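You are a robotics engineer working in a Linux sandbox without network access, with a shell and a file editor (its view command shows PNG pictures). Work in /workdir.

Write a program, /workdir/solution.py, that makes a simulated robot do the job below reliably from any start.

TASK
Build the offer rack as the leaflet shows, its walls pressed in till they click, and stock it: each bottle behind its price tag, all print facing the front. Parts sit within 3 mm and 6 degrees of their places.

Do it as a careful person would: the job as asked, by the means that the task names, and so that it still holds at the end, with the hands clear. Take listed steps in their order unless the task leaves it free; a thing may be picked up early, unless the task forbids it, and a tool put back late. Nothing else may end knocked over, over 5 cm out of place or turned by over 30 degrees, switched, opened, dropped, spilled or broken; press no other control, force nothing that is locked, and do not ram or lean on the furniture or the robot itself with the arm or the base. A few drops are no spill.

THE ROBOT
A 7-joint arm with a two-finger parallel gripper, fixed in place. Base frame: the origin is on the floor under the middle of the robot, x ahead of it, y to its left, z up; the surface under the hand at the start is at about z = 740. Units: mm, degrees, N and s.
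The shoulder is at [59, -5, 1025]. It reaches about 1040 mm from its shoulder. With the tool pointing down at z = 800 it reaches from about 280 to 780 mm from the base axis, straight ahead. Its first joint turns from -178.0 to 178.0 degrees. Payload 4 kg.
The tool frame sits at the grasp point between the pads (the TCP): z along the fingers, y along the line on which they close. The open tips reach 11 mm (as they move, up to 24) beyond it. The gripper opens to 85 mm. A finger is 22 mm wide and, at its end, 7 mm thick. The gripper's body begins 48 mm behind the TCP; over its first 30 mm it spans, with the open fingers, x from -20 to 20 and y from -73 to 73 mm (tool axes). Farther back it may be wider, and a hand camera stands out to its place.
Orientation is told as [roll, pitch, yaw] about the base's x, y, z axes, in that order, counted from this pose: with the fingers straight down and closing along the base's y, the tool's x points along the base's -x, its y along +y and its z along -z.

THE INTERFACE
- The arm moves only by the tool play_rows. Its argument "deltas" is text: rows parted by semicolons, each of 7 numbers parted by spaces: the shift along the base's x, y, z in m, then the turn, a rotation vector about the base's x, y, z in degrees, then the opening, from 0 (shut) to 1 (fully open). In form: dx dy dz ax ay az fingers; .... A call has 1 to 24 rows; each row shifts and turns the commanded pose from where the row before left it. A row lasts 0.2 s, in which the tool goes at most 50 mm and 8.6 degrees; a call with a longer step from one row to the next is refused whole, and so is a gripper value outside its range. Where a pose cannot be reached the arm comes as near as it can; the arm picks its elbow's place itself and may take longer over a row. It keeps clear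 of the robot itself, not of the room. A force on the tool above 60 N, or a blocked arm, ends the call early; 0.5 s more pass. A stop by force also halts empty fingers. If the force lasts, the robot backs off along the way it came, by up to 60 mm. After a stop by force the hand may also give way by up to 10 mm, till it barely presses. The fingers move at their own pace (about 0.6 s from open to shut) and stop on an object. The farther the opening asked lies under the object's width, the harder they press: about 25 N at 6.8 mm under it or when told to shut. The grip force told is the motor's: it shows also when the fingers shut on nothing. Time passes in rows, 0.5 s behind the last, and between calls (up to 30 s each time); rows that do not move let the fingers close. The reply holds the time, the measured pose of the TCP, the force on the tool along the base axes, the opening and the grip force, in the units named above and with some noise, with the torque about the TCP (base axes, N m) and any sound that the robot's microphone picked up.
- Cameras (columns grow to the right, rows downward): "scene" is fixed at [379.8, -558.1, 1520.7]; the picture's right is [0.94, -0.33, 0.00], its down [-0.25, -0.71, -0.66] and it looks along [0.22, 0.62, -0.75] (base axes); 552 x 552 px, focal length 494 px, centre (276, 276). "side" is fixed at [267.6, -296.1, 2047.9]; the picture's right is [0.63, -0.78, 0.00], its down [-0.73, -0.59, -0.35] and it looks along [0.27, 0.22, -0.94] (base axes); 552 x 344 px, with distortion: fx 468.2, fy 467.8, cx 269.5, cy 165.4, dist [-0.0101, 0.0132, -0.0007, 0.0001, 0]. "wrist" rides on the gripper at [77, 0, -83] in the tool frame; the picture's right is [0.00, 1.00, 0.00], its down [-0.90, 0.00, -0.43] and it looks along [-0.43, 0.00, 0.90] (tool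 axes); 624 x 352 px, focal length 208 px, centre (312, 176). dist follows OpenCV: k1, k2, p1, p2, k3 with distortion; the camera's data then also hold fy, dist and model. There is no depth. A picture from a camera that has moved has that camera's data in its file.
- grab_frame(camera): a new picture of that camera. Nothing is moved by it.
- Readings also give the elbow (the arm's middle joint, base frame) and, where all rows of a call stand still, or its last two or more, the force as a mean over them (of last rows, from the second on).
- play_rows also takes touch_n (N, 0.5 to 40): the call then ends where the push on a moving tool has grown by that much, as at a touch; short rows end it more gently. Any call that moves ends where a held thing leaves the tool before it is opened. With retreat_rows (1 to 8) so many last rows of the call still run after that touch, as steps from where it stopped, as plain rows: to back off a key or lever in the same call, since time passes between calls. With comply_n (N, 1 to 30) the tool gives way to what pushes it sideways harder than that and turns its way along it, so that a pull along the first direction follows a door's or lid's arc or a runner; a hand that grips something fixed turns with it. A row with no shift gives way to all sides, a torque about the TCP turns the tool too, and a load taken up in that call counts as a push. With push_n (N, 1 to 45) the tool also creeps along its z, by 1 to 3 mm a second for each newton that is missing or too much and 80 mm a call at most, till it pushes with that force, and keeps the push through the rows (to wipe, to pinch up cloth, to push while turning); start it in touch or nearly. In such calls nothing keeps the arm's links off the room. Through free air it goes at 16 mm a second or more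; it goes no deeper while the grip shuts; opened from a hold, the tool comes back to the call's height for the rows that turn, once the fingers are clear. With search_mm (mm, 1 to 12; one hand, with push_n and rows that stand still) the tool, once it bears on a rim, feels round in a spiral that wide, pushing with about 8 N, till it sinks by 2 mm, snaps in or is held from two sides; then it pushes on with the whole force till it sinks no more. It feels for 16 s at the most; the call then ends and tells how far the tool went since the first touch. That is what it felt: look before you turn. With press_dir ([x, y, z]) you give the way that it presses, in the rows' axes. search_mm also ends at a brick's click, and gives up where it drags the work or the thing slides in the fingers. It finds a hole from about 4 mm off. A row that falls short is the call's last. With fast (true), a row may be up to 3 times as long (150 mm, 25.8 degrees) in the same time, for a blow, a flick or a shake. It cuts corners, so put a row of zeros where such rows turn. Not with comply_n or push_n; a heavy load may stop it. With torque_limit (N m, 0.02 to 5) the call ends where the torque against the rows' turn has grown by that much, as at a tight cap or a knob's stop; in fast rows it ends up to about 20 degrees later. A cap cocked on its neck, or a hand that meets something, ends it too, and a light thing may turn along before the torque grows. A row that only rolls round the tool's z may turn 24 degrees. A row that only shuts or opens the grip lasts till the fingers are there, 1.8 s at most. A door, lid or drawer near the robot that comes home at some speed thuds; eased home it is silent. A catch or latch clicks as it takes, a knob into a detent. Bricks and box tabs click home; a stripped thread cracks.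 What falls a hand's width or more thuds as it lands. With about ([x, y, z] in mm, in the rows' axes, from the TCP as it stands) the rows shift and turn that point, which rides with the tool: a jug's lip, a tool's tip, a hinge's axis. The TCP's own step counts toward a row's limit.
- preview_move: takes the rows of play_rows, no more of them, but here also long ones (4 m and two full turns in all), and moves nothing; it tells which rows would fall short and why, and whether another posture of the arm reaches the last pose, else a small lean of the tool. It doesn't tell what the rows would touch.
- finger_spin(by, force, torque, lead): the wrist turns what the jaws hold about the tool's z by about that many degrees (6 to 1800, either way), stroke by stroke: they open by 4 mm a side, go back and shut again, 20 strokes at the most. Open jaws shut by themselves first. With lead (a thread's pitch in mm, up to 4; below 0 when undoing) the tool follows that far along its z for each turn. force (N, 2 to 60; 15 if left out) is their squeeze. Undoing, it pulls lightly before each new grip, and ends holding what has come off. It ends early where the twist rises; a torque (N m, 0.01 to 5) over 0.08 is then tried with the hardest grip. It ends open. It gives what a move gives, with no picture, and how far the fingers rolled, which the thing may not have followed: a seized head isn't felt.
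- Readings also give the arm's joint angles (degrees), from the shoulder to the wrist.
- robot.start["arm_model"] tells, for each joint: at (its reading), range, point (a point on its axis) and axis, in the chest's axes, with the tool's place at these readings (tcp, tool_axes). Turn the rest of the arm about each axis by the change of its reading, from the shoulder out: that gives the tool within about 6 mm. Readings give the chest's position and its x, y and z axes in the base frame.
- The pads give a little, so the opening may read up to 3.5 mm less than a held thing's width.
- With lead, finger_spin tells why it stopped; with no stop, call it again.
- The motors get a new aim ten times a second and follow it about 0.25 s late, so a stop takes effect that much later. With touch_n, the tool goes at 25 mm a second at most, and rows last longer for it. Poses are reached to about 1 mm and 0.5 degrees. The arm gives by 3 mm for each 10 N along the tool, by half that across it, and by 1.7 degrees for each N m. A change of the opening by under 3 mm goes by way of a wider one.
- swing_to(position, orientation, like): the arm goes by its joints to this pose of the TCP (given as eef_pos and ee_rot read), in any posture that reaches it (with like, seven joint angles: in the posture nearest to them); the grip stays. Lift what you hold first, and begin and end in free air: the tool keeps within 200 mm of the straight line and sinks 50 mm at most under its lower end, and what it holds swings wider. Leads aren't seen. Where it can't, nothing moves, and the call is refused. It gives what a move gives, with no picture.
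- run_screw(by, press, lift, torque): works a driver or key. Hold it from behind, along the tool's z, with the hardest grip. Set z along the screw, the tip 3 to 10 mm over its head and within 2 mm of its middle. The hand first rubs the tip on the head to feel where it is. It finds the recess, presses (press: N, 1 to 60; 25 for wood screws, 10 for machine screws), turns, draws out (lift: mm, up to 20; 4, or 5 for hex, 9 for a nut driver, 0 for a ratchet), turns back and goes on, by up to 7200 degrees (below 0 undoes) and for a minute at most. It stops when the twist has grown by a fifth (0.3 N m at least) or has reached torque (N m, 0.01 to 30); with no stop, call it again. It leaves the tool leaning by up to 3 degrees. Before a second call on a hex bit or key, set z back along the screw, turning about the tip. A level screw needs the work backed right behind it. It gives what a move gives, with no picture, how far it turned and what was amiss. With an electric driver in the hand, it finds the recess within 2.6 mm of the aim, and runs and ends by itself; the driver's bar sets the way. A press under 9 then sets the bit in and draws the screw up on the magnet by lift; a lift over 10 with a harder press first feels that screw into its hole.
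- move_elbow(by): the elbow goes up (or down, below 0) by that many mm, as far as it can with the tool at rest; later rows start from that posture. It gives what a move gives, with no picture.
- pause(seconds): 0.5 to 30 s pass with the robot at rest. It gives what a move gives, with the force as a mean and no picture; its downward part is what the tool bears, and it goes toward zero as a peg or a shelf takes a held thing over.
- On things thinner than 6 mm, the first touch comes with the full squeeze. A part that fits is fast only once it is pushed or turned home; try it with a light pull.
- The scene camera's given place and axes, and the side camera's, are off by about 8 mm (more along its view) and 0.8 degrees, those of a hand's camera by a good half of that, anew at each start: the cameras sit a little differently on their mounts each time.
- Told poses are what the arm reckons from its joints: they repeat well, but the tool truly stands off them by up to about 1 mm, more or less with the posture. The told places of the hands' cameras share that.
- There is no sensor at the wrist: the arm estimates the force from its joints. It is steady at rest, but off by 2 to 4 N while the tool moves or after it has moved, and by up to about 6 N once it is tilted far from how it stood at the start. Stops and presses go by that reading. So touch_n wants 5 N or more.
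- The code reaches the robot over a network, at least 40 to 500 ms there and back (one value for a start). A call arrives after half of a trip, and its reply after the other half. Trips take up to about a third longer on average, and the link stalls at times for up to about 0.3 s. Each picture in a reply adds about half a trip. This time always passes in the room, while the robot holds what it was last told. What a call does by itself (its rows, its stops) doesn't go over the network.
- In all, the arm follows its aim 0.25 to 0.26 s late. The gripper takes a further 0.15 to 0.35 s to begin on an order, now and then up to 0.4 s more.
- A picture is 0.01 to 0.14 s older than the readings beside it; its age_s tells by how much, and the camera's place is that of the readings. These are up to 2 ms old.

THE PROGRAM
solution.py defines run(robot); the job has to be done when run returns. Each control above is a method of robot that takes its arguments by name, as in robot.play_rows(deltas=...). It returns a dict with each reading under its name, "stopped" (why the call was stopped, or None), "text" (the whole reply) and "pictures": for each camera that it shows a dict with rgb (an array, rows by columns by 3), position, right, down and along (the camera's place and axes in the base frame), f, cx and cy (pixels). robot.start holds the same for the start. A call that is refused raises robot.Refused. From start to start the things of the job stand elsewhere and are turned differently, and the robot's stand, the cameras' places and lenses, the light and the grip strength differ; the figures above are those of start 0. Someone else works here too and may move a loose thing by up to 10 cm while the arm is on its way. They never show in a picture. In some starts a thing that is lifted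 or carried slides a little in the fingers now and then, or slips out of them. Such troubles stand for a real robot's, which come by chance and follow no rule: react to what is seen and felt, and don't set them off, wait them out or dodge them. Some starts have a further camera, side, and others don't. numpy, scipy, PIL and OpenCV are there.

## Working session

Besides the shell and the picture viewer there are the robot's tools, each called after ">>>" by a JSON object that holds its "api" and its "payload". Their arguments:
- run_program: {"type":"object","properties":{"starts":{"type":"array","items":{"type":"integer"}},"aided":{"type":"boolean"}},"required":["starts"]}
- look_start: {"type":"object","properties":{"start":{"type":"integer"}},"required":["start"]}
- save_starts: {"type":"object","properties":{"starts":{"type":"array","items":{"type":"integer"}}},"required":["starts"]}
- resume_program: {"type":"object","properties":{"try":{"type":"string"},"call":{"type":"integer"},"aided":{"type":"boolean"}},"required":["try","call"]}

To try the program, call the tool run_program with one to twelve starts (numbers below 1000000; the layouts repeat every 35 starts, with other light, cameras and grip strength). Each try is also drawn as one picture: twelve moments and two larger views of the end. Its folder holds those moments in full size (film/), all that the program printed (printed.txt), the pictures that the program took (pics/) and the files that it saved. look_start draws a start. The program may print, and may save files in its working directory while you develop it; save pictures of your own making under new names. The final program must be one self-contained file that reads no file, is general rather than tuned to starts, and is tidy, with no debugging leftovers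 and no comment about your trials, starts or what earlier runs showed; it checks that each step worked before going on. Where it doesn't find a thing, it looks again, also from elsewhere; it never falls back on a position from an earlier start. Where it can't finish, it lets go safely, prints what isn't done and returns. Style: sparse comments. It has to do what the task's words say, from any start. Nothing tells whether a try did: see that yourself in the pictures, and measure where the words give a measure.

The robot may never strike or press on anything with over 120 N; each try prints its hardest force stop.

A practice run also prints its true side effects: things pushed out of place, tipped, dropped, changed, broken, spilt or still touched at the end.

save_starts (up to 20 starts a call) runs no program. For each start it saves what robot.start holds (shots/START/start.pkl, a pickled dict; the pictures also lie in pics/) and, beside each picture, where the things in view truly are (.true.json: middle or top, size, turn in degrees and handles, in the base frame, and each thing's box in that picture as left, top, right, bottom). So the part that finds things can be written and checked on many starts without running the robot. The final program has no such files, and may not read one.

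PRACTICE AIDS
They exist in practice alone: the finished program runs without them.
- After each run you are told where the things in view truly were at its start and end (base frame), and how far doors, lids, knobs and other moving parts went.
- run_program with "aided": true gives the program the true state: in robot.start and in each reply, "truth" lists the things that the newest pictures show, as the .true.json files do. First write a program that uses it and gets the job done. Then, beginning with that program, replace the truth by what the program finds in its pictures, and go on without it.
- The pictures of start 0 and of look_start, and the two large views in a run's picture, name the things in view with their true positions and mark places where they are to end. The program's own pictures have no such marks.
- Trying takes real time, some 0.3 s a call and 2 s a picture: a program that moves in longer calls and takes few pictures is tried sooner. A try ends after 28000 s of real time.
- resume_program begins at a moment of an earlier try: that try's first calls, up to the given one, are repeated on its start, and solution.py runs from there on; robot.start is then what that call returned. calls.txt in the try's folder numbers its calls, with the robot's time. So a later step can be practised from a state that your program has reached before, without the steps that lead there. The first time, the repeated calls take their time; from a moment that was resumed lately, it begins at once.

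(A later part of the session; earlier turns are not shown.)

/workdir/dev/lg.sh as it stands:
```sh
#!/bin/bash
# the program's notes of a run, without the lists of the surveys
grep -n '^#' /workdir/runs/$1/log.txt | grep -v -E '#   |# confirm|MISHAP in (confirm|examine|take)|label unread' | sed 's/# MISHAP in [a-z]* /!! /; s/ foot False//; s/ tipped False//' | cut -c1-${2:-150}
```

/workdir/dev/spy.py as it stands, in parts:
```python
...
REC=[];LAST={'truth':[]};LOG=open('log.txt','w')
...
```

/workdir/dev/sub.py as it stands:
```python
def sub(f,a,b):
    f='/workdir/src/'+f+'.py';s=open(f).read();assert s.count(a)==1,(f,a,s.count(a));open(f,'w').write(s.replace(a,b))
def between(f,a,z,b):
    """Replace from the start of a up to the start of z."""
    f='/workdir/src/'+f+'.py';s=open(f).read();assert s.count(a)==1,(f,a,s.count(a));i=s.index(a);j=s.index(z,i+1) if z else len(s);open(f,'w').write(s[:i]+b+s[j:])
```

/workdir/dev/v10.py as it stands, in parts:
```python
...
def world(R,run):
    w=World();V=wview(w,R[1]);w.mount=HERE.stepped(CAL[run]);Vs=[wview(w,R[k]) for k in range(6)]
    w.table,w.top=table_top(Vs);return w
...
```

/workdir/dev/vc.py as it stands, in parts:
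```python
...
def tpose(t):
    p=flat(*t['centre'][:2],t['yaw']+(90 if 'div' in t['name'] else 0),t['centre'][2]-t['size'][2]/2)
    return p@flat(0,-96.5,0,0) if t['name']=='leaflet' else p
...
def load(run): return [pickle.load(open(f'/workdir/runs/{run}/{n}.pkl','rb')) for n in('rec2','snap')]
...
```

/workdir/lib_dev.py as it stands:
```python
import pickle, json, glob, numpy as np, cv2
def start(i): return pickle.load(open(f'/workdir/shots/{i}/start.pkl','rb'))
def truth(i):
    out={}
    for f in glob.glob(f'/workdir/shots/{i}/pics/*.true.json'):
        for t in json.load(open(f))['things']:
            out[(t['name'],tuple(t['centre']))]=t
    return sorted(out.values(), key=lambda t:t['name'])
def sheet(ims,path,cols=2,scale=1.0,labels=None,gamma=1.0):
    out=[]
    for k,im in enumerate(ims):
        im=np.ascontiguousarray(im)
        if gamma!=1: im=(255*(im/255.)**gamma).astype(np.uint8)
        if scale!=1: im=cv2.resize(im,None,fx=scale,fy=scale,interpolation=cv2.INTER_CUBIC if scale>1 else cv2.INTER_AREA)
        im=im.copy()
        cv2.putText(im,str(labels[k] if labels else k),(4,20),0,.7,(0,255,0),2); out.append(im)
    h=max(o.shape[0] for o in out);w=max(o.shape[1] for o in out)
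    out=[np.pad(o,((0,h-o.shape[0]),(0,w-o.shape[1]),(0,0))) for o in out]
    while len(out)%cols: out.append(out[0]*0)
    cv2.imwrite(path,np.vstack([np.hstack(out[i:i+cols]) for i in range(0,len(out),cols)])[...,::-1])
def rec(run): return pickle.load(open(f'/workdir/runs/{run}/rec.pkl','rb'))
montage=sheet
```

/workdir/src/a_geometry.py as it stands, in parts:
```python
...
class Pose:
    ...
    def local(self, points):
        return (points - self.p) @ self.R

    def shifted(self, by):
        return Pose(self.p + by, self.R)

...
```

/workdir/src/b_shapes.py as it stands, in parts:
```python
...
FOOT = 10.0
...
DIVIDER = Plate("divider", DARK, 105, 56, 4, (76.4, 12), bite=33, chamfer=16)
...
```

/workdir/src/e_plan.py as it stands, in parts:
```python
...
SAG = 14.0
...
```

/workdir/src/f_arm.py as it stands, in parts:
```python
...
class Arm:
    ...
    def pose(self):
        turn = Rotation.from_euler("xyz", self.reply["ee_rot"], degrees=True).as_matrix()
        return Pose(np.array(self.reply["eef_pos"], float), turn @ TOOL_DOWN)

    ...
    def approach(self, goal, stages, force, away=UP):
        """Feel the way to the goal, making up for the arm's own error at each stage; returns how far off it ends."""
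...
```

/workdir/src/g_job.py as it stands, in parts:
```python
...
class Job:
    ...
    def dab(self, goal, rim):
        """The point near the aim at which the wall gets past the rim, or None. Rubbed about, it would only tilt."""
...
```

>>> {"api": "run_program", "payload": {"starts": [179,196,204,185,197,176,177,183,186,187,189,190], "aided": true}}

```text
start 179: the program ran to its end; ended at 922 s after 429 calls; force stops 0; side effects: none; picture: runs/021_start179/film.png
truly, at the start (base frame, mm): rack plinth middle [577.0, 318.0, 751.0], turned 110.0 degrees; brown price tag middle [419.0, 17.0, 758.0], turned -85.0 degrees; small iron bottle middle [461.0, 163.0, 782.0], turned -95.0 degrees; small iron bottle middle [688.0, 159.0, 782.0], turned -113.0 degrees; purple price tag middle [395.0, 234.0, 758.0], turned -140.0 degrees; small lutein bottle middle [475.0, 87.0, 782.0], turned 16.0 degrees; small lutein bottle middle [583.0, 107.0, 782.0], turned -129.0 degrees; grey divider middle [397.0, 451.0, 768.0], turned -111.0 degrees; grey divider middle [399.0, 557.0, 768.0], turned -87.0 degrees; grey divider middle [436.0, 626.0, 768.0], turned -67.0 degrees; blue front fence middle [576.0, 466.0, 762.0], turned -16.0 degrees; red header board middle [540.0, 591.0, 834.0], turned -67.0 degrees
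truly, at the end (base frame, mm): rack plinth middle [576.0, 317.0, 751.0], turned 110.0 degrees; brown price tag middle [650.0, 313.0, 770.0], turned 110.0 degrees; small iron bottle middle [605.0, 296.0, 805.0], turned 111.0 degrees; small iron bottle middle [553.0, 277.0, 805.0], turned 112.0 degrees; purple price tag middle [630.0, 368.0, 770.0], turned 110.0 degrees; small lutein bottle middle [533.0, 332.0, 805.0], turned 110.0 degrees; small lutein bottle middle [584.0, 351.0, 805.0], turned 109.0 degrees; grey divider middle [569.0, 315.0, 780.0], turned 110.0 degrees; grey divider middle [589.0, 259.0, 780.0], turned 110.0 degrees; grey divider middle [548.0, 370.0, 780.0], turned 110.0 degrees; blue front fence middle [621.0, 333.0, 774.0], turned -70.0 degrees; red header board middle [516.0, 296.0, 846.0], turned 110.0 degrees; short post middle [484.0, -140.0, 784.0], turned -90.0 degrees; long post middle [569.0, -140.0, 809.0], turned -90.0 degrees; brass bearing middle [394.0, -140.0, 745.0], turned 90.0 degrees
The rack is built and stocked.
offs 1.1/0 1.0/0 1.0/2 0.8/1 1.2/0 0.7/-1 walls 0.8 real 1267 cpu 107 pics 85

start 196: the program ran to its end; ended at 1112 s after 497 calls; force stops 0; side effects: none; picture: runs/021_start196/film.png
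truly, at the start (base frame, mm): rack plinth middle [497.0, 224.0, 751.0], turned -13.0 degrees; brown price tag middle [462.0, -41.0, 758.0], turned -104.0 degrees; small iron bottle middle [663.0, 176.0, 782.0], turned -153.0 degrees; small iron bottle middle [748.0, 43.0, 782.0], turned 15.0 degrees; purple price tag middle [421.0, 25.0, 758.0], turned -88.0 degrees; small lutein bottle middle [536.0, 9.0, 782.0], turned -87.0 degrees; small lutein bottle middle [609.0, 77.0, 782.0], turned -90.0 degrees; grey divider middle [484.0, 405.0, 768.0], turned -81.0 degrees; grey divider middle [480.0, 357.0, 768.0], turned -94.0 degrees; grey divider middle [483.0, 471.0, 768.0], turned -113.0 degrees; blue front fence middle [656.0, 316.0, 762.0], turned 91.0 degrees; red header board middle [705.0, 367.0, 834.0], turned -97.0 degrees; short post middle [534.0, -240.0, 784.0], turned -90.0 degrees; brass bearing middle [444.0, -240.0, 745.0], turned 90.0 degrees; long post middle [619.0, -240.0, 809.0], turned -90.0 degrees
truly, at the end (base frame, mm): rack plinth middle [496.0, 224.0, 751.0], turned -12.0 degrees; brown price tag middle [452.0, 164.0, 770.0], turned -12.0 degrees; small iron bottle middle [475.0, 265.0, 805.0], turned -14.0 degrees; small iron bottle middle [462.0, 212.0, 805.0], turned -13.0 degrees; purple price tag middle [509.0, 150.0, 770.0], turned -12.0 degrees; small lutein bottle middle [521.0, 199.0, 805.0], turned -13.0 degrees; small lutein bottle middle [532.0, 253.0, 805.0], turned -12.0 degrees; grey divider middle [440.0, 244.0, 780.0], turned 168.0 degrees; grey divider middle [555.0, 219.0, 780.0], turned 168.0 degrees; grey divider middle [497.0, 232.0, 780.0], turned -12.0 degrees; blue front fence middle [485.0, 177.0, 774.0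], turned -12.0 degrees; red header board middle [509.0, 286.0, 846.0], turned -12.0 degrees
the divider did not go into its place
the iron price tag slipped out of the fingers
The rack is built and stocked.
offs 1.7/0 1.5/0 1.4/-2 1.5/-1 1.5/0 0.6/-1 walls 1.0 real 1513 cpu 149 pics 101

start 204: the program ran to its end; ended at 2060 s after 814 calls; force stops 0; side effects: none; picture: runs/021_start204/film.png
truly, at the start (base frame, mm): rack plinth middle [597.0, 269.0, 751.0], turned 73.0 degrees; brown price tag middle [394.0, -8.0, 758.0], turned -119.0 degrees; small iron bottle middle [441.0, 230.0, 782.0], turned -53.0 degrees; small iron bottle middle [647.0, 26.0, 782.0], turned -138.0 degrees; purple price tag middle [440.0, 95.0, 758.0], turned -102.0 degrees; small lutein bottle middle [545.0, 19.0, 782.0], turned -91.0 degrees; small lutein bottle middle [539.0, 116.0, 782.0], turned -85.0 degrees; grey divider middle [475.0, 423.0, 768.0], turned -70.0 degrees; grey divider middle [459.0, 484.0, 768.0], turned -103.0 degrees; grey divider middle [406.0, 566.0, 768.0], turned -114.0 degrees; blue front fence middle [407.0, 326.0, 762.0], turned -145.0 degrees; red header board middle [625.0, 512.0, 834.0], turned -95.0 degrees
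truly, at the end (base frame, mm): rack plinth middle [595.0, 269.0, 751.0], turned 73.0 degrees; brown price tag middle [652.0, 220.0, 770.0], turned 72.0 degrees; small iron bottle middle [606.0, 235.0, 805.0], turned 71.0 degrees; small iron bottle middle [554.0, 251.0, 805.0], turned 72.0 degrees; purple price tag middle [670.0, 277.0, 770.0], turned 73.0 degrees; small lutein bottle middle [623.0, 290.0, 805.0], turned 73.0 degrees; small lutein bottle middle [571.0, 307.0, 805.0], turned 72.0 degrees; grey divider middle [588.0, 271.0, 780.0], turned 73.0 degrees; grey divider middle [571.0, 215.0, 780.0], turned -107.0 degrees; grey divider middle [605.0, 328.0, 780.0], turned 73.0 degrees; blue front fence middle [641.0, 255.0, 774.0], turned -107.0 degrees; red header board middle [535.0, 287.0, 846.0], turned 73.0 degrees; short post middle [484.0, -190.0, 784.0], turned -90.0 degrees; long post middle [569.0, -190.0, 809.0], turned -90.0 degrees
the header board did not go into its place
the divider did not go into its place
the divider did not go into its place
the divider did not go into its place
the divider slipped out of the fingers
the plinth is not where it was
the plinth is not where it was
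The rack is built and stocked.
offs 0.8/-1 0.2/0 0.8/-1 1.1/-2 0.7/-1 1.7/0 walls 0.9 real 2514 cpu 213 pics 158

start 185: the program ran to its end; ended at 1105 s after 460 calls; force stops 0; side effects: none; picture: runs/021_start185/film.png
truly, at the start (base frame, mm): rack plinth middle [647.0, 194.0, 751.0], turned 166.0 degrees; brown price tag middle [489.0, -62.0, 758.0], turned -99.0 degrees; small iron bottle middle [602.0, 40.0, 782.0], turned -90.0 degrees; small iron bottle middle [815.0, -6.0, 782.0], turned -75.0 degrees; purple price tag middle [483.0, 15.0, 758.0], turned -73.0 degrees; small lutein bottle middle [710.0, -101.0, 782.0], turned -64.0 degrees; small lutein bottle middle [721.0, 44.0, 782.0], turned -70.0 degrees; grey divider middle [497.0, 333.0, 768.0], turned -80.0 degrees; grey divider middle [513.0, 386.0, 768.0], turned -87.0 degrees; grey divider middle [522.0, 433.0, 768.0], turned -85.0 degrees; blue front fence middle [576.0, 523.0, 762.0], turned -123.0 degrees; red header board middle [632.0, 386.0, 834.0], turned -81.0 degrees
truly, at the end (base frame, mm): rack plinth middle [647.0, 193.0, 751.0], turned 166.0 degrees; brown price tag middle [692.0, 253.0, 770.0], turned 166.0 degrees; small iron bottle middle [681.0, 205.0, 805.0], turned 166.0 degrees; small iron bottle middle [667.0, 153.0, 805.0], turned 166.0 degrees; purple price tag middle [635.0, 268.0, 770.0], turned 166.0 degrees; small lutein bottle middle [609.0, 167.0, 805.0], turned 165.0 degrees; small lutein bottle middle [624.0, 219.0, 805.0], turned 166.0 degrees; grey divider middle [645.0, 186.0, 780.0], turned 166.0 degrees; grey divider middle [588.0, 200.0, 780.0], turned -15.0 degrees; grey divider middle [702.0, 171.0, 780.0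], turned -14.0 degrees; blue front fence middle [658.0, 240.0, 774.0], turned -14.0 degrees; red header board middle [631.0, 132.0, 846.0], turned 166.0 degrees
the header board did not go into its place
The rack is built and stocked.
offs 0.4/0 0.7/0 0.8/0 0.9/0 1.2/-1 1.0/0 walls 0.9 real 1433 cpu 115 pics 89

start 197: the program ran to its end; ended at 907 s after 427 calls; force stops 0; side effects: none; picture: runs/021_start197/film.png
truly, at the start (base frame, mm): rack plinth middle [561.0, 197.0, 751.0], turned 177.0 degrees; brown price tag middle [411.0, -81.0, 758.0], turned -13.0 degrees; small iron bottle middle [479.0, 21.0, 782.0], turned -96.0 degrees; small iron bottle middle [607.0, -82.0, 782.0], turned -103.0 degrees; purple price tag middle [423.0, 148.0, 758.0], turned -116.0 degrees; small lutein bottle middle [522.0, -87.0, 782.0], turned -134.0 degrees; small lutein bottle middle [576.0, 8.0, 782.0], turned 38.0 degrees; grey divider middle [393.0, 281.0, 768.0], turned -114.0 degrees; grey divider middle [452.0, 402.0, 768.0], turned -99.0 degrees; grey divider middle [531.0, 519.0, 768.0], turned -100.0 degrees; blue front fence middle [602.0, 378.0, 762.0], turned 91.0 degrees; red header board middle [740.0, 390.0, 834.0], turned -95.0 degrees
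truly, at the end (base frame, mm): rack plinth middle [560.0, 197.0, 751.0], turned 177.0 degrees; brown price tag middle [593.0, 264.0, 770.0], turned 177.0 degrees; small iron bottle middle [590.0, 215.0, 805.0], turned 179.0 degrees; small iron bottle middle [588.0, 160.0, 805.0], turned 177.0 degrees; purple price tag middle [534.0, 268.0, 770.0], turned 177.0 degrees; small lutein bottle middle [531.0, 218.0, 805.0], turned 177.0 degrees; small lutein bottle middle [529.0, 165.0, 805.0], turned 178.0 degrees; grey divider middle [501.0, 193.0, 780.0], turned -3.0 degrees; grey divider middle [560.0, 189.0, 780.0], turned -3.0 degrees; grey divider middle [619.0, 186.0, 780.0], turned 177.0 degrees; blue front fence middle [563.0, 245.0, 774.0], turned -3.0 degrees; red header board middle [557.0, 134.0, 846.0], turned 177.0 degrees
The rack is built and stocked.
offs 0.6/0 0.4/0 1.2/0 0.7/2 1.1/1 0.8/0 walls 0.6 real 1218 cpu 92 pics 85

start 176: the program ran to its end; ended at 940 s after 401 calls; force stops 0; side effects: none; picture: runs/021_start176/film.png
truly, at the start (base frame, mm): rack plinth middle [631.0, 331.0, 751.0], turned -3.0 degrees; brown price tag middle [345.0, 111.0, 758.0], turned -106.0 degrees; small iron bottle middle [504.0, 219.0, 782.0], turned -89.0 degrees; small iron bottle middle [589.0, 16.0, 782.0], turned 135.0 degrees; purple price tag middle [372.0, 207.0, 758.0], turned -77.0 degrees; small lutein bottle middle [450.0, 38.0, 782.0], turned 123.0 degrees; small lutein bottle middle [633.0, 193.0, 782.0], turned -88.0 degrees; grey divider middle [427.0, 379.0, 768.0], turned -102.0 degrees; grey divider middle [472.0, 477.0, 768.0], turned -61.0 degrees; grey divider middle [380.0, 554.0, 768.0], turned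 -117.0 degrees; blue front fence middle [562.0, 616.0, 762.0], turned 37.0 degrees; red header board middle [661.0, 534.0, 834.0], turned -76.0 degrees
truly, at the end (base frame, mm): rack plinth middle [631.0, 331.0, 751.0], turned -3.0 degrees; brown price tag middle [597.0, 263.0, 770.0], turned -3.0 degrees; small iron bottle middle [601.0, 313.0, 805.0], turned -4.0 degrees; small iron bottle middle [603.0, 368.0, 805.0], turned 0.0 degrees; purple price tag middle [657.0, 260.0, 770.0], turned -3.0 degrees; small lutein bottle middle [662.0, 365.0, 805.0], turned -1.0 degrees; small lutein bottle middle [660.0, 309.0, 805.0], turned -3.0 degrees; grey divider middle [690.0, 335.0, 780.0], turned -3.0 degrees; grey divider middle [631.0, 338.0, 780.0], turned -3.0 degrees; grey divider middle [572.0, 341.0, 780.0], turned 177.0 degrees; blue front fence middle [628.0, 283.0, 774.0], turned -3.0 degrees; red header board middle [634.0, 394.0, 846.0], turned -3.0 degrees; short post middle [484.0, -190.0, 784.0], turned -90.0 degrees; long post middle [569.0, -190.0, 809.0], turned -90.0 degrees
The rack is built and stocked.
offs 1.0/0 0.4/0 1.2/3 0.7/-1 1.2/2 1.2/0 walls 0.7 real 1268 cpu 90 pics 79

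start 177: the program ran to its end; ended at 988 s after 399 calls; force stops 0; side effects: none; picture: runs/021_start177/film.png
truly, at the start (base frame, mm): rack plinth middle [537.0, 332.0, 751.0], turned 78.0 degrees; brown price tag middle [382.0, 154.0, 758.0], turned -85.0 degrees; small iron bottle middle [519.0, 184.0, 782.0], turned -10.0 degrees; small iron bottle middle [634.0, 58.0, 782.0], turned -96.0 degrees; purple price tag middle [455.0, 170.0, 758.0], turned -61.0 degrees; small lutein bottle middle [505.0, 89.0, 782.0], turned 47.0 degrees; small lutein bottle middle [627.0, 178.0, 782.0], turned -88.0 degrees; grey divider middle [481.0, 509.0, 768.0], turned -80.0 degrees; grey divider middle [507.0, 553.0, 768.0], turned -96.0 degrees; grey divider middle [477.0, 605.0, 768.0], turned -83.0 degrees; blue front fence middle [467.0, 661.0, 762.0], turned 15.0 degrees; red header board middle [660.0, 543.0, 834.0], turned -63.0 degrees
truly, at the end (base frame, mm): rack plinth middle [536.0, 332.0, 751.0], turned 78.0 degrees; brown price tag middle [597.0, 288.0, 770.0], turned 78.0 degrees; small iron bottle middle [497.0, 311.0, 805.0], turned 78.0 degrees; small iron bottle middle [548.0, 299.0, 805.0], turned 77.0 degrees; purple price tag middle [610.0, 345.0, 770.0], turned 78.0 degrees; small lutein bottle middle [510.0, 368.0, 805.0], turned 78.0 degrees; small lutein bottle middle [561.0, 357.0, 805.0], turned 78.0 degrees; grey divider middle [529.0, 333.0, 780.0], turned 78.0 degrees; grey divider middle [541.0, 391.0, 780.0], turned 77.0 degrees; grey divider middle [516.0, 276.0, 780.0], turned 78.0 degrees; blue front fence middle [583.0, 321.0, 774.0], turned 77.0 degrees; red header board middle [474.0, 345.0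, 846.0], turned 78.0 degrees; short post middle [534.0, -140.0, 784.0], turned -90.0 degrees; brass bearing middle [444.0, -140.0, 745.0], turned 90.0 degrees; long post middle [619.0, -140.0, 809.0], turned -90.0 degrees
The rack is built and stocked.
offs 0.9/0 1.5/0 1.2/0 1.1/-1 1.7/0 0.6/0 walls 1.0 real 1289 cpu 102 pics 82

start 183: the program ran to its end; ended at 931 s after 390 calls; force stops 0; side effects: none; picture: runs/021_start183/film.png
truly, at the start (base frame, mm): rack plinth middle [431.0, 316.0, 751.0], turned 16.0 degrees; brown price tag middle [333.0, 59.0, 758.0], turned -81.0 degrees; small iron bottle middle [435.0, 153.0, 782.0], turned -67.0 degrees; small iron bottle middle [646.0, 143.0, 782.0], turned -140.0 degrees; purple price tag middle [343.0, 149.0, 758.0], turned 174.0 degrees; small lutein bottle middle [523.0, 54.0, 782.0], turned -125.0 degrees; small lutein bottle middle [553.0, 136.0, 782.0], turned -78.0 degrees; grey divider middle [494.0, 492.0, 768.0], turned -84.0 degrees; grey divider middle [366.0, 497.0, 768.0], turned -72.0 degrees; grey divider middle [342.0, 612.0, 768.0], turned -89.0 degrees; blue front fence middle [386.0, 680.0, 762.0], turned -11.0 degrees; red header board middle [503.0, 615.0, 834.0], turned -96.0 degrees
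truly, at the end (base frame, mm): rack plinth middle [431.0, 316.0, 751.0], turned 16.0 degrees; brown price tag middle [421.0, 241.0, 770.0], turned 16.0 degrees; small iron bottle middle [393.0, 341.0, 805.0], turned 17.0 degrees; small iron bottle middle [407.0, 288.0, 805.0], turned 16.0 degrees; purple price tag middle [478.0, 257.0, 770.0], turned 16.0 degrees; small lutein bottle middle [449.0, 356.0, 805.0], turned 17.0 degrees; small lutein bottle middle [463.0, 305.0, 805.0], turned 15.0 degrees; grey divider middle [485.0, 339.0, 780.0], turned -164.0 degrees; grey divider middle [429.0, 323.0, 780.0], turned -164.0 degrees; grey divider middle [372.0, 307.0, 780.0], turned 16.0 degrees; blue front fence middle [444.0, 270.0, 774.0], turned -164.0 degrees; red header board middle [413.0, 377.0, 846.0], turned 16.0 degrees; short post middle [434.0, -140.0, 784.0], turned -90.0 degrees; long post middle [519.0, -140.0, 809.0], turned -90.0 degrees; brass bearing middle [344.0, -140.0, 745.0], turned 90.0 degrees; round offer sign middle [614.0, -140.0, 762.0], turned -90.0 degrees
The rack is built and stocked.
offs 0.8/0 0.7/0 0.5/1 1.6/0 1.6/1 1.8/-1 walls 0.8 real 1227 cpu 92 pics 79

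start 186: the program ran to its end; ended at 947 s after 412 calls; force stops 0; side effects: none; picture: runs/021_start186/film.png
truly, at the start (base frame, mm): rack plinth middle [463.0, 233.0, 751.0], turned -120.0 degrees; brown price tag middle [379.0, -69.0, 758.0], turned -91.0 degrees; small iron bottle middle [494.0, 69.0, 782.0], turned -53.0 degrees; small iron bottle middle [546.0, -53.0, 782.0], turned -80.0 degrees; purple price tag middle [322.0, 131.0, 758.0], turned -80.0 degrees; small lutein bottle middle [412.0, 41.0, 782.0], turned -79.0 degrees; small lutein bottle middle [584.0, 38.0, 782.0], turned 64.0 degrees; grey divider middle [368.0, 390.0, 768.0], turned -103.0 degrees; grey divider middle [402.0, 463.0, 768.0], turned -79.0 degrees; grey divider middle [338.0, 512.0, 768.0], turned -86.0 degrees; blue front fence middle [467.0, 561.0, 762.0], turned -91.0 degrees; red header board middle [553.0, 474.0, 834.0], turned -110.0 degrees; long post middle [519.0, -240.0, 809.0], turned -90.0 degrees; short post middle [434.0, -240.0, 784.0], turned -90.0 degrees; round offer sign middle [614.0, -240.0, 762.0], turned -90.0 degrees; brass bearing middle [344.0, -240.0, 745.0], turned 90.0 degrees
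truly, at the end (base frame, mm): rack plinth middle [463.0, 233.0, 751.0], turned -120.0 degrees; brown price tag middle [417.0, 293.0, 770.0], turned -120.0 degrees; small iron bottle middle [507.0, 243.0, 805.0], turned -119.0 degrees; small iron bottle middle [461.0, 269.0, 805.0], turned -120.0 degrees; purple price tag middle [388.0, 241.0, 770.0], turned -119.0 degrees; small lutein bottle middle [433.0, 217.0, 805.0], turned -119.0 degrees; small lutein bottle middle [478.0, 191.0, 805.0], turned -119.0 degrees; grey divider middle [440.0, 178.0, 780.0], turned 61.0 degrees; grey divider middle [469.0, 229.0, 780.0], turned 60.0 degrees; grey divider middle [499.0, 280.0, 780.0], turned 60.0 degrees; blue front fence middle [421.0, 256.0, 774.0], turned -120.0 degrees; red header board middle [518.0, 202.0, 846.0], turned -119.0 degrees; leaflet middle [798.0, 247.0, 873.0], turned -105.0 degrees
The rack is built and stocked.
offs 0.8/0 1.1/1 1.9/1 0.9/0 1.0/1 1.7/1 walls 1.1 real 1289 cpu 95 pics 82

start 187: the program ran to its end; ended at 877 s after 409 calls; force stops 0; side effects: none; picture: runs/021_start187/film.png
truly, at the start (base frame, mm): rack plinth middle [553.0, 242.0, 751.0], turned -51.0 degrees; brown price tag middle [371.0, -52.0, 758.0], turned 12.0 degrees; small iron bottle middle [481.0, 80.0, 782.0], turned -60.0 degrees; small iron bottle middle [624.0, -53.0, 782.0], turned -128.0 degrees; purple price tag middle [408.0, 31.0, 758.0], turned -90.0 degrees; small lutein bottle middle [479.0, -7.0, 782.0], turned 16.0 degrees; small lutein bottle middle [566.0, 48.0, 782.0], turned -80.0 degrees; grey divider middle [416.0, 396.0, 768.0], turned -103.0 degrees; grey divider middle [383.0, 455.0, 768.0], turned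 -104.0 degrees; grey divider middle [454.0, 558.0, 768.0], turned -104.0 degrees; blue front fence middle [511.0, 445.0, 762.0], turned -84.0 degrees; red header board middle [651.0, 436.0, 834.0], turned -114.0 degrees; long post middle [569.0, -240.0, 809.0], turned -90.0 degrees; short post middle [484.0, -240.0, 784.0], turned -90.0 degrees
truly, at the end (base frame, mm): rack plinth middle [554.0, 242.0, 751.0], turned -51.0 degrees; brown price tag middle [482.0, 221.0, 770.0], turned -51.0 degrees; small iron bottle middle [520.0, 253.0, 805.0], turned -51.0 degrees; small iron bottle middle [562.0, 288.0, 805.0], turned -50.0 degrees; purple price tag middle [519.0, 176.0, 770.0], turned -51.0 degrees; small lutein bottle middle [598.0, 242.0, 805.0], turned -50.0 degrees; small lutein bottle middle [558.0, 208.0, 805.0], turned -50.0 degrees; grey divider middle [597.0, 202.0, 780.0], turned 129.0 degrees; grey divider middle [522.0, 293.0, 780.0], turned -50.0 degrees; grey divider middle [559.0, 247.0, 780.0], turned -51.0 degrees; blue front fence middle [517.0, 212.0, 774.0], turned -51.0 degrees; red header board middle [602.0, 282.0, 846.0], turned -51.0 degrees
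The rack is built and stocked.
offs 0.5/0 0.5/0 1.5/1 0.7/0 1.9/1 1.4/1 walls 1.3 real 1192 cpu 90 pics 82

start 189: the program ran to its end; ended at 1569 s after 663 calls; force stops 0; side effects: none; picture: runs/021_start189/film.png
truly, at the start (base frame, mm): rack plinth middle [579.0, 206.0, 751.0], turned -10.0 degrees; brown price tag middle [407.0, -61.0, 758.0], turned -81.0 degrees; small iron bottle middle [461.0, 53.0, 782.0], turned -59.0 degrees; small iron bottle middle [608.0, -123.0, 782.0], turned -135.0 degrees; purple price tag middle [341.0, 5.0, 758.0], turned -107.0 degrees; small lutein bottle middle [483.0, -71.0, 782.0], turned -53.0 degrees; small lutein bottle middle [617.0, 6.0, 782.0], turned 42.0 degrees; grey divider middle [538.0, 361.0, 768.0], turned -94.0 degrees; grey divider middle [375.0, 372.0, 768.0], turned -80.0 degrees; grey divider middle [486.0, 484.0, 768.0], turned -100.0 degrees; blue front fence middle [427.0, 183.0, 762.0], turned 68.0 degrees; red header board middle [594.0, 453.0, 834.0], turned -96.0 degrees; long post middle [569.0, -290.0, 809.0], turned -90.0 degrees; short post middle [484.0, -290.0, 784.0], turned -90.0 degrees; round offer sign middle [664.0, -290.0, 762.0], turned -90.0 degrees; brass bearing middle [394.0, -290.0, 745.0], turned 90.0 degrees
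truly, at the end (base frame, mm): rack plinth middle [578.0, 206.0, 751.0], turned -10.0 degrees; brown price tag middle [537.0, 143.0, 770.0], turned -10.0 degrees; small iron bottle middle [555.0, 246.0, 805.0], turned -9.0 degrees; small iron bottle middle [545.0, 192.0, 805.0], turned -10.0 degrees; purple price tag middle [595.0, 133.0, 770.0], turned -10.0 degrees; small lutein bottle middle [604.0, 182.0, 805.0], turned -11.0 degrees; small lutein bottle middle [612.0, 236.0, 805.0], turned -9.0 degrees; grey divider middle [638.0, 203.0, 780.0], turned -10.0 degrees; grey divider middle [580.0, 213.0, 780.0], turned 170.0 degrees; grey divider middle [522.0, 224.0, 780.0], turned -10.0 degrees; blue front fence middle [570.0, 159.0, 774.0], turned -10.0 degrees; red header board middle [589.0, 268.0, 846.0], turned -10.0 degrees; leaflet middle [797.0, 90.0, 873.0], turned -93.0 degrees
the divider slipped out of the fingers
the divider is not where it was
the divider slipped out of the fingers
the iron bottle slipped out of the fingers
The rack is built and stocked.
offs 0.1/0 0.3/0 1.0/1 0.8/0 1.6/1 0.7/-1 walls 0.9 real 1915 cpu 165 pics 143

start 190: the program ran to its end; ended at 960 s after 421 calls; force stops 0; side effects: none; picture: runs/021_start190/film.png
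truly, at the start (base frame, mm): rack plinth middle [586.0, 305.0, 751.0], turned 10.0 degrees; brown price tag middle [484.0, -20.0, 758.0], turned -115.0 degrees; small iron bottle middle [574.0, 122.0, 782.0], turned -51.0 degrees; small iron bottle middle [725.0, -10.0, 782.0], turned 4.0 degrees; purple price tag middle [510.0, 109.0, 758.0], turned -70.0 degrees; small lutein bottle middle [579.0, 38.0, 782.0], turned 41.0 degrees; small lutein bottle middle [668.0, 144.0, 782.0], turned -2.0 degrees; grey divider middle [591.0, 450.0, 768.0], turned -106.0 degrees; grey divider middle [578.0, 499.0, 768.0], turned -93.0 degrees; grey divider middle [558.0, 600.0, 768.0], turned -116.0 degrees; blue front fence middle [751.0, 184.0, 762.0], turned 117.0 degrees; red header board middle [824.0, 429.0, 834.0], turned -100.0 degrees; short post middle [584.0, -190.0, 784.0], turned -90.0 degrees; brass bearing middle [494.0, -190.0, 745.0], turned 90.0 degrees; long post middle [669.0, -190.0, 809.0], turned -90.0 degrees
truly, at the end (base frame, mm): rack plinth middle [586.0, 304.0, 751.0], turned 10.0 degrees; brown price tag middle [569.0, 231.0, 770.0], turned 10.0 degrees; small iron bottle middle [551.0, 335.0, 805.0], turned 11.0 degrees; small iron bottle middle [559.0, 280.0, 805.0], turned 11.0 degrees; purple price tag middle [627.0, 242.0, 770.0], turned 10.0 degrees; small lutein bottle middle [608.0, 344.0, 805.0], turned 10.0 degrees; small lutein bottle middle [618.0, 289.0, 805.0], turned 8.0 degrees; grey divider middle [527.0, 302.0, 780.0], turned 10.0 degrees; grey divider middle [585.0, 312.0, 780.0], turned 10.0 degrees; grey divider middle [643.0, 322.0, 780.0], turned 10.0 degrees; blue front fence middle [594.0, 257.0, 774.0], turned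 10.0 degrees; red header board middle [576.0, 367.0, 846.0], turned 10.0 degrees
The rack is built and stocked.
offs 0.3/0 1.0/0 2.2/1 1.5/1 1.5/0 1.1/-2 walls 1.1 real 1269 cpu 98 pics 85
```

```bash
cd /workdir; python3 dev/i1.py 021; dev/lg.sh 021_start204 | cut -c1-130 | head -70
```

```text
021_start185 header board 8 a932 d d931 d d930 d d929 d928 d928 d d927 d d927 p p p p r the header board did not go into its place
021_start196 divider 8 a837 d d a818 S816 p r the divider did not go into its place
021_start204 header board 24 a934 d934 d d938 d933 d d932 d d932 d d932 d d931 d930 d d930 d930 d930 d930 d d930 d930 d930 d d930 S930 p r the header board did not go into its place
021_start204 divider 16 a814 S809 p r the divider did not go into its place
021_start204 divider 16 a830 d d a814 S812 p r the divider did not go into its place
021_start204 divider 16 a813 S812~ p p p p r the divider did not go into its place
('board', 'a d !', True) 2
('board', 'a d S p r', False) 1
('board', 'a d p p p p r', False) 1
('board', 'a!', True) 10
('divider', 'a S p r', False) 1
('divider', 'a S!~', True) 8
('divider', 'a S~ p p p p r', False) 1
('divider', 'a d a S p r', False) 2
('divider', 'a d a S!~', True) 1
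('divider', 'a d a!', True) 3
('divider', 'a!', True) 24
('fence', 'a S!~', True) 2
('fence', 'a!', True) 10
('tag', 'a', True) 13
('tag', 'a S~', True) 11
13:# found 6 missing [] 
36:# found 10 missing [] 
56:# examined 2 header board at [627, 512, 834] e[1.6, 0.1, -0.0] yaw -0.4 tilt 0/0
67:# took header board lean 24 cost 0.0 gap 22
122:!! the header board did not go into its place
144:# found 6 missing [] 
164:# examined 2 header board at [599, -85, 834] e[0.9, -0.3, -0.0] yaw -0.6 tilt 0/0
175:# took header board lean 0 cost 0.0 gap 22
197:# examined 2 front fence at [408, 326, 762] e[0.9, -0.0, 0.0] yaw 0.2 tilt 0/0
209:# took front fence lean 8 cost 0.0 gap 22
230:# examined 2 divider at [407, 566, 768] e[1.5, -0.3, -0.0] yaw 0.5 tilt 0/0
241:# took divider lean 16 cost 0.0 gap 22
260:!! the divider did not go into its place
286:# found 6 missing [] 
304:# examined 2 divider at [453, 336, 768] e[2.5, -0.4, -0.0] yaw 0.4 tilt 0/0
314:# took divider lean 16 cost 0.0 gap 22
333:!! the divider did not go into its place
360:# found 6 missing [] 
379:# examined 2 divider at [477, 423, 768] e[1.7, -0.3, -0.0] yaw 0.4 tilt 0/0
391:# took divider lean 16 cost 0.0 gap 22
410:!! the divider did not go into its place
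437:# found 6 missing [] 
457:# examined 2 divider at [377, 399, 768] e[1.2, -0.5, -0.0] yaw -0.5 tilt 0/0
469:# took divider lean 16 cost 0.0 gap 22
472:!! the divider slipped out of the fingers
489:# found 6 missing [] 
514:# examined 3 divider at [428, 394, 745] e[1.3, -0.7, 0.6] yaw 0.3 tilt 95/95
522:# examined 2 iron bottle at [442, 230, 782] e[1.2, -0.2, 0.5] yaw 0.5 tilt 0/0
534:# took divider lean 90 cost 0.0 gap 24 foot True
552:# examined 2 divider at [442, 229, 853] e[0.9, -0.1, 0.0] yaw 0.0 tilt 0/0
562:# took divider lean 0 cost 1.7 gap 22
584:# examined 2 divider at [460, 484, 768] e[1.4, 0.1, -0.0] yaw 0.4 tilt 0/0
596:# took divider lean 8 cost 0.0 gap 22
617:# examined 2 divider at [456, 311, 768] e[2.4, -0.1, 0.0] yaw 0.8 tilt 0/0
629:# took divider lean 8 cost 0.1 gap 22
654:# examined 2 iron price tag at [395, -8, 758] e[1.1, 0.0, 0.0] yaw -0.6 tilt 0/0
666:# took iron price tag lean 8 cost 0.0 gap 22
690:# examined 2 iron price tag at [654, 220, 770] e[0.8, -0.1, -0.0] yaw 0.2 tilt 0/0
691:# ACCEPT 5 1 True off [-0.1, 0.4, -0.0] -0.7 true ([-0.4, -0.6, 0.0], -1, 0)
700:# examined 2 lutein price tag at [441, 95, 758] e[1.1, 0.1, 0.0] yaw 0.8 tilt 0/0
710:# took lutein price tag lean 8 cost 1.1 gap 22
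719:!! the plinth is not where it was
744:# found 6 missing [] 
759:# examined 2 lutein price tag at [443, 345, 758] e[1.6, -1.0, 0.0] yaw 0.7 tilt 0/0
771:# took lutein price tag lean 8 cost 0.0 gap 22
793:# examined 2 lutein price tag at [671, 277, 770] e[1.2, -0.5, -0.0] yaw -0.4 tilt 0/0
794:# ACCEPT 6 1 True off [-0.2, 0.1, 0.0] -0.3 true ([0.1, -0.2, 0.0], 0, 0)
801:# examined 2 iron bottle at [647, 25, 782] e[0.5, -0.8, 0.5] yaw 0.4 tilt 0/0
811:# took iron bottle lean 30 cost 0.1 gap 60
834:# examined 2 iron bottle at [556, 251, 804] e[2.0, 0.1, -0.5] yaw 1.8 tilt 0/0
835:# ACCEPT 7 1 True off [0.8, -0.6, -0.0] 0.8 true ([0.3, -0.6, 0.5], -1, 0)
845:# examined 2 iron bottle at [442, 230, 782] e[1.1, -0.3, 0.5] yaw 0.1 tilt 0/0
857:# took iron bottle lean 10 cost 0.0 gap 60
878:# examined 2 iron bottle at [609, 234, 804] e[1.8, -0.3, -0.5] yaw 2.1 tilt 0/0
879:# ACCEPT 8 1 False off [-0.4, -1.9, -0.0] 1.2 true ([-0.5, -2.2, 0.5], -1, 0)
889:# took iron bottle lean 10 cost 0.0 gap 60
901:# examined 2 iron bottle at [607, 234, 804] e[1.2, -0.7, -0.5] yaw 1.4 tilt 0/0
902:# ACCEPT 8 2 True off [-0.5, -0.6, -0.0] -0.5 true ([0.2, -1.0, 0.5], -2, 0)
912:# examined 2 lutein bottle at [540, 115, 782] e[1.0, -1.1, 0.5] yaw -0.1 tilt 0/0
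924:# took lutein bottle lean 20 cost 0.4 gap 60
944:# examined 2 lutein bottle at [575, 306, 804] e[0.5, -0.0, -0.5] yaw -0.0 tilt 0/0
945:# ACCEPT 9 1 False off [-0.2, -2.5, -0.0] 1.1 true ([-0.3, -3.6, 0.5], 1, 0)
954:# took lutein bottle lean 20 cost 7.9 gap 49
967:# examined 2 lutein bottle at [572, 306, 804] e[1.4, -0.5, -0.5] yaw 0.4 tilt 0/0
968:# ACCEPT 9 2 True off [-0.3, -0.2, -0.0] -0.5 true ([-0.2, -0.4, 0.5], -1, 0)
974:# examined 2 lutein bottle at [546, 19, 782] e[1.0, -0.4, 0.5] yaw -0.0 tilt 0/0
984:# took lutein bottle lean 10 cost 0.0 gap 60
1004:# examined 2 lutein bottle at [624, 290, 804] e[0.7, -0.1, -0.5] yaw -0.4 tilt 0/0
1005:# ACCEPT 10 1 True off [-0.9, -0.5, -0.0] -0.5 true ([-1.2, -1.1, 0.5], 0, 0)
1026:# found 7 missing [] 
```

```bash
cd /workdir && cat > dev/i2.py <<'E'
"""Where walls ended, from where they first touched, in the plinth's axes; and the true offset of the wall at its first touch."""
exec(open('/workdir/dev/vc.py').read())
import re,glob
for f in sorted(sum((glob.glob(f'/workdir/runs/{p}*/log.txt') for p in sys.argv[2:]),[])):
    run=f.split('/')[-2];REC=load(run)[0];name=None;seq=[]
    for l in open(f):
        if l.startswith('# took'): name=l[7:].split(' lean')[0];lean=l.split('lean ')[1].split()[0];seq=[]
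        elif 'insert' in l and not l.startswith('#'):
            k='d' if 'approach<dab' in l else 'u' if ' follow<dab' in l else 'a' if 'approach<insert' in l else 'S' if 'search_mm' in l else 'p' if 'push_n' in l else 'r'
            if k in'adS': seq.append((k,int(l.split()[0]),'touch' in l.split(' q[')[-1],'snap' in l))
        elif seq and ('grip<let_go' in l or 'MISHAP in advance' in l):
            if sys.argv[1] in name and (len([s for s in seq if s[2]])>1 or seq[-1][0]=='S'):
                T=next(r['truth'] for n,r in REC[seq[0][1]::-1] if n=='grab_frame' and any(t['name']=='rack plinth' for t in r['truth']))
                pl=next(tpose(t) for t in T if t['name']=='rack plinth')
                P=[pl.local(np.array(REC[s[1]][1]['eef_pos'])) for s in seq];F=[np.array(REC[s[1]][1]['force'])@pl.R for s in seq]
                print(run[:3],run[9:],lean,'OK' if 'let_go' in l else 'FAIL',' '.join(f"{s[0]}{'!' if s[3] else ''}({p[0]-P[0][0]:.1f},{p[1]-P[0][1]:.1f},{p[2]:.0f})" for s,p in zip(seq,P) if s[2] or s[0]=='S' or s is seq[0])[:200])
            seq=[]
E
OMP_NUM_THREADS=1 python3 dev/i2.py divider 018 019 020 021
```

```text
018 140 8 FAIL a(0.0,0.0,95) a(-0.6,0.6,73) S(-0.2,-4.7,73)
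018 141 16 OK a(0.0,0.0,86) a(0.0,1.0,69) S!(-0.5,1.0,61)
018 141 8 OK a(0.0,0.0,85) a(-0.9,-0.2,68) S!(-1.6,-1.2,60)
018 141 8 OK a(0.0,0.0,86) a(1.0,-1.5,68) S!(0.3,-1.8,60)
018 143 16 OK a(0.0,0.0,100) d(-1.2,-1.7,97) d!(-0.4,-1.5,90) a(-0.5,-1.5,90)
018 143 8 OK a(0.0,0.0,86) a(1.2,0.5,67) S!(1.7,0.0,60)
018 144 16 OK a(0.0,0.0,86) a(0.2,0.6,69) S!(0.3,1.4,60)
018 144 8 OK a(0.0,0.0,84) a(0.4,0.1,68) S!(0.5,0.6,60)
018 163 16 FAIL a(0.0,0.0,106) d(1.4,1.1,109) d(0.6,-1.2,107) d(1.2,-1.4,109) d(0.6,0.6,106) d(0.9,0.4,106) d(0.3,-2.2,107) d(-0.2,1.6,105) d(1.0,-0.9,106) d(0.7,3.0,103) d(0.7,-3.4,107) d(2.6,-1.1,110) d(-1.0,0.2,10
018 167 8 OK a(0.0,0.0,84) a(0.3,-0.1,68) S!(0.0,-0.7,59)
019 140 8 OK a(0.0,0.0,86) a(1.7,0.7,70) S!(1.3,-0.5,63)
019 146 8 OK a(0.0,0.0,84) a(0.3,-0.5,70) S!(0.9,-0.7,61)
019 146 8 OK a(0.0,0.0,84) a(0.8,0.8,68) S!(1.4,0.5,60)
019 147 8 OK a(0.0,0.0,85) a(-0.4,-0.3,69) S!(0.4,-1.7,60)
019 149 8 OK a(0.0,0.0,93) a(-0.7,-0.5,68) S!(-0.2,0.3,60)
019 163 16 OK a(0.0,0.0,86) a(-0.1,-0.1,69) S!(-0.5,0.2,61)
020 175 8 OK a(0.0,0.0,85) a(0.5,-0.3,68) S!(1.2,-1.1,60)
020 175 8 OK a(0.0,0.0,85) a(0.4,-0.1,68) S!(0.8,-0.8,60)
020 182 8 OK a(0.0,0.0,94) a!(-0.5,1.6,62)
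020 188 8 OK a(0.0,0.0,86) a(-0.3,0.5,69) S!(-0.1,-0.2,60)
020 194 16 OK a(0.0,0.0,86) a(-0.4,0.3,69) S!(0.1,0.5,61)
020 194 8 OK a(0.0,0.0,93) d(0.3,0.9,92) d(0.3,-1.4,93) d(2.0,-0.3,93) d(-1.2,0.2,93) d(0.7,1.1,92) d(-0.9,-0.6,93) d(0.0,0.0,93) d(0.9,-0.4,93) a(0.2,1.6,68) S!(0.8,2.1,60)
020 194 8 OK a(0.0,0.0,85) a(-1.0,0.8,69) S!(-0.0,1.7,60)
020 199 16 OK a(0.0,0.0,86) a(0.2,0.7,68) S!(-0.5,0.2,60)
020 199 8 OK a(0.0,0.0,85) a(-1.5,-0.4,67) S!(-2.1,-0.9,60)
020 199 8 OK a(0.0,0.0,85) a(0.1,0.2,67) S!(-0.1,-0.4,60)
020 204 16 FAIL a(0.0,0.0,93) a(-1.1,0.1,74) S(0.1,-2.9,69)
020 204 8 FAIL a(0.0,0.0,94) a(-1.0,1.3,71) S(-4.0,5.7,69)
020 204 8 FAIL a(0.0,0.0,93) a(0.0,1.5,70) S(-1.2,4.9,67)
020 204 8 FAIL a(0.0,0.0,92) a(-0.2,1.3,68) S(-2.6,5.1,65)
020 204 8 OK a(0.0,0.0,92) a(0.6,1.1,67) S!(0.8,1.5,59)
021 176 8 OK a(0.0,0.0,85) a(0.3,0.2,68) S!(-0.3,-0.2,60)
021 177 16 OK a(0.0,0.0,85) a(-1.3,-1.7,69) S!(-1.3,-1.6,61)
021 183 8 OK a(0.0,0.0,93) a!(1.2,1.6,60)
021 185 8 OK a(0.0,0.0,93) a!(-0.1,1.8,60)
021 186 8 OK a(0.0,0.0,85) a(-0.7,1.1,68) S!(-0.2,0.9,60)
021 187 16 OK a(0.0,0.0,85) a(0.2,-0.2,73) S!(-0.2,-0.5,64)
021 187 8 OK a(0.0,0.0,85) a(0.3,-0.6,68) S!(-0.2,-1.4,60)
021 196 16 OK a(0.0,0.0,107) d(-1.4,1.0,98) a(-0.3,-0.2,88) S!(-0.6,-0.5,67)
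021 196 8 FAIL a(0.0,0.0,97) a(0.4,0.1,78) S(-1.2,-2.0,76)
021 197 16 OK a(0.0,0.0,86) a(-0.4,0.2,69) S!(-0.4,0.8,61)
021 197 8 OK a(0.0,0.0,93) a!(-0.1,2.0,60)
021 204 16 FAIL a(0.0,0.0,90) a(-0.0,-0.6,74) S(-2.0,-3.5,69)
021 204 16 FAIL a(0.0,0.0,90) a(-0.4,1.2,74) S(-0.8,2.7,72)
021 204 16 FAIL a(0.0,0.0,89) a(-1.3,1.1,73) S(-4.2,3.0,72)
021 204 0 OK a(0.0,0.0,84) a(0.2,0.3,68) S!(0.1,-0.2,59)
021 204 8 OK a(0.0,0.0,84) a(1.4,-0.3,69) S!(0.9,1.3,60)
```

```bash
cd /workdir && python3 - <<'E'
exec(open('/workdir/dev/sub.py').read())
between('g_job','''        arm = self.arm
        stages, too_high''','''        if arm.clicked or height > too_high:''','''        arm, too_high = self.arm, FOOT + SAG + 5
        if shape is DIVIDER:
            # Its end must miss the top of the fence, so it keeps a little towards the header board.
            behind = goal.shifted(self.world.plinth.pose.R[:, 1])
            height = arm.approach(behind, (FOOT + 34, FOOT + 16), 7)
            goal = height > too_high and self.dab(behind, height) or goal
        height = arm.approach(goal, (FOOT + 16, FOOT + 3, -6), 7)
''')
E
grep -n -A24 'def insert' src/g_job.py; grep -n -B4 'MISHAP in confirm the plinth' runs/021_start204/log.txt | cut -c1-140; cat dev/w2.py; cat dev/z1.py
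```

```text
174:    def insert(self, goal, shape):
175-        """Feel a foot into its pocket, and press a wall till it clicks; False if it does not go home."""
176-        arm, too_high = self.arm, FOOT + SAG + 5
177-        if shape is DIVIDER:
178-            # Its end must miss the top of the fence, so it keeps a little towards the header board.
179-            behind = goal.shifted(self.world.plinth.pose.R[:, 1])
180-            height = arm.approach(behind, (FOOT + 34, FOOT + 16), 7)
181-            goal = height > too_high and self.dab(behind, height) or goal
182-        height = arm.approach(goal, (FOOT + 16, FOOT + 3, -6), 7)
183-        if arm.clicked or height > too_high:
184-            return arm.clicked
185-        within = height < FOOT / 2
186-        if not within and shape is HEADER:
187-            within = bool(self.dab(goal, height))
188-        if not (within or arm.clicked):
189-            within = "sank" in arm.press(14 if shape.clicks else 9, search_mm=4) or arm.pose.p[2] - goal.p[2] < FOOT / 2
190-        if not shape.clicks or arm.clicked:
191-            return within or arm.clicked
192-        for force in (14, 20, 26) if within else ():
193-            if not arm.clicked:
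194-                arm.press(force)
195-        arm.press(2)
196-        return arm.clicked or arm.resists_pull()
197-
198-    def dab(self, goal, rim):
714-541 t1350.2 follow<travel<travel<carry_to<perform<advance  [696.7, 141.9, 821.6] [-2.2, -2.3, -112.9] F[0.2, 1.9, -0.4] g2.8/19.1 q[1, 6
715-542 t1354.5 follow<travel<travel<carry_to<perform<advance  [669.7, 268.8, 833.5] [-0.1, -8.2, -106.9] F[-0.2, 1.7, 0.4] g2.8/18.1 q[18, 
716-543 t1355.5 follow<go<travel<travel<carry_to  [670.1, 268.7, 833.9] [0.0, -8.2, -106.9] F[0.3, 1.3, 0.6] g2.8/19.1 q[18, 70, -36, 32, 39
717-544 PIC
718:# MISHAP in confirm the plinth is not where it was
--
1006-771 t1921.9 follow<go<travel<travel<views_from  [737.8, 190.4, 893.1] [-16.7, -14.3, 75.0] F[0.2, 0.2, 0.4] g85.2/0.1 q[13, 47, -2, 68,
1007-772 PIC
1008-773 t1925.2 swing<travel<travel<views_from<examine  [638.8, 223.1, 894.2] [-4.6, -21.6, 30.9] F[0.1, 0.9, 0.0] g85.2/0.0 q[34, 37, 20, 
1009-774 PIC
1010:# MISHAP in confirm the plinth is not where it was
exec(open('/workdir/dev/vc.py').read())
from collections import defaultdict
G=defaultdict(list)
for run in sys.argv[1:]:
    for s in load(run)[1]:
        if s['kind']=='confirm' and s['things'][s['thing']][0]!='plinth':
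            w,V,th,held=scene(run,s);t=true_of(V,th);e0=err(V,th);inr=w.over_rack(th.middle)
            if inr: w.track_rack(V)
            ok=w.track(V,th);q=quality(w.backdrops(V,th),th);w.turn_by_label(V,th)
            e=np.linalg.norm((th.middle-t['centre'])[:3]) if t else 99
            dy=abs(wrap(th.pose.yaw-tpose(t).yaw,th.shape.period)) if t and t['tilt']<5 else 0
            if not ok or e>2.5 or dy>4 or th.askew or q<0.5: print(run[-3:],s['call'],ok,f'q{q:.2f}',e0,'->',err(V,th))
            else: G[type(th.shape).__name__,th.shape.clicks,bool(inr)].append((q,e,dy))
for k in G: print(k,len(G[k]),np.percentile(G[k],(0,10,50,90,100),axis=0).T.round(2).tolist())
"""Tracking of things that lie askew (or are taken to), against the truth."""
exec(open('/workdir/dev/vc.py').read())
import glob
def odd(t,sh):
    if t['tilt']<3: return False
    z=t['centre'][2]-TABLE
    return not(abs(z-24.5)<1.6 if isinstance(sh,Bottle) else any(abs(z-r.apply(sh.height/2*UP)[2])<2.5 for r in sh.rests()[1:]))
for run in sorted(os.path.basename(r) for a in sys.argv[1:] for r in glob.glob(f'/workdir/runs/{a}*')):
    try: REC,SN=load(run)
    except Exception: continue
    n=0
    for s in SN:
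        if s['kind']!='confirm' or s['thing'] is None: continue
        nm,p,pl,a=s['things'][s['thing']];th=Thing(NAMED[nm],Pose(*p))
        if th.shape is PLINTH: continue
        c=[t for k,_,_ in s['views'][::-1] for t in REC[k][1].get('truth',[]) if KIND.get(t['name']) is th.shape]
        t=min(c,key=lambda t:np.linalg.norm(t['centre']-th.middle),default=None)
        if t is None or np.linalg.norm(t['centre']-th.middle)>50 or not(a or odd(t,th.shape)): continue
        n+=1
        if run=='015_start107' and n%3: continue
        w,views,th,held=scene(run,s);b=err(views,th);t0=time.time();ok=w.track(views,th)
        print(run[4:],s['call'],len(views),'|',b,'->',err(views,th)[9:],ok,f'q{quality(w.backdrops(views,th),th):.2f} {time.time()-t0:.1f}s',flush=True)
```

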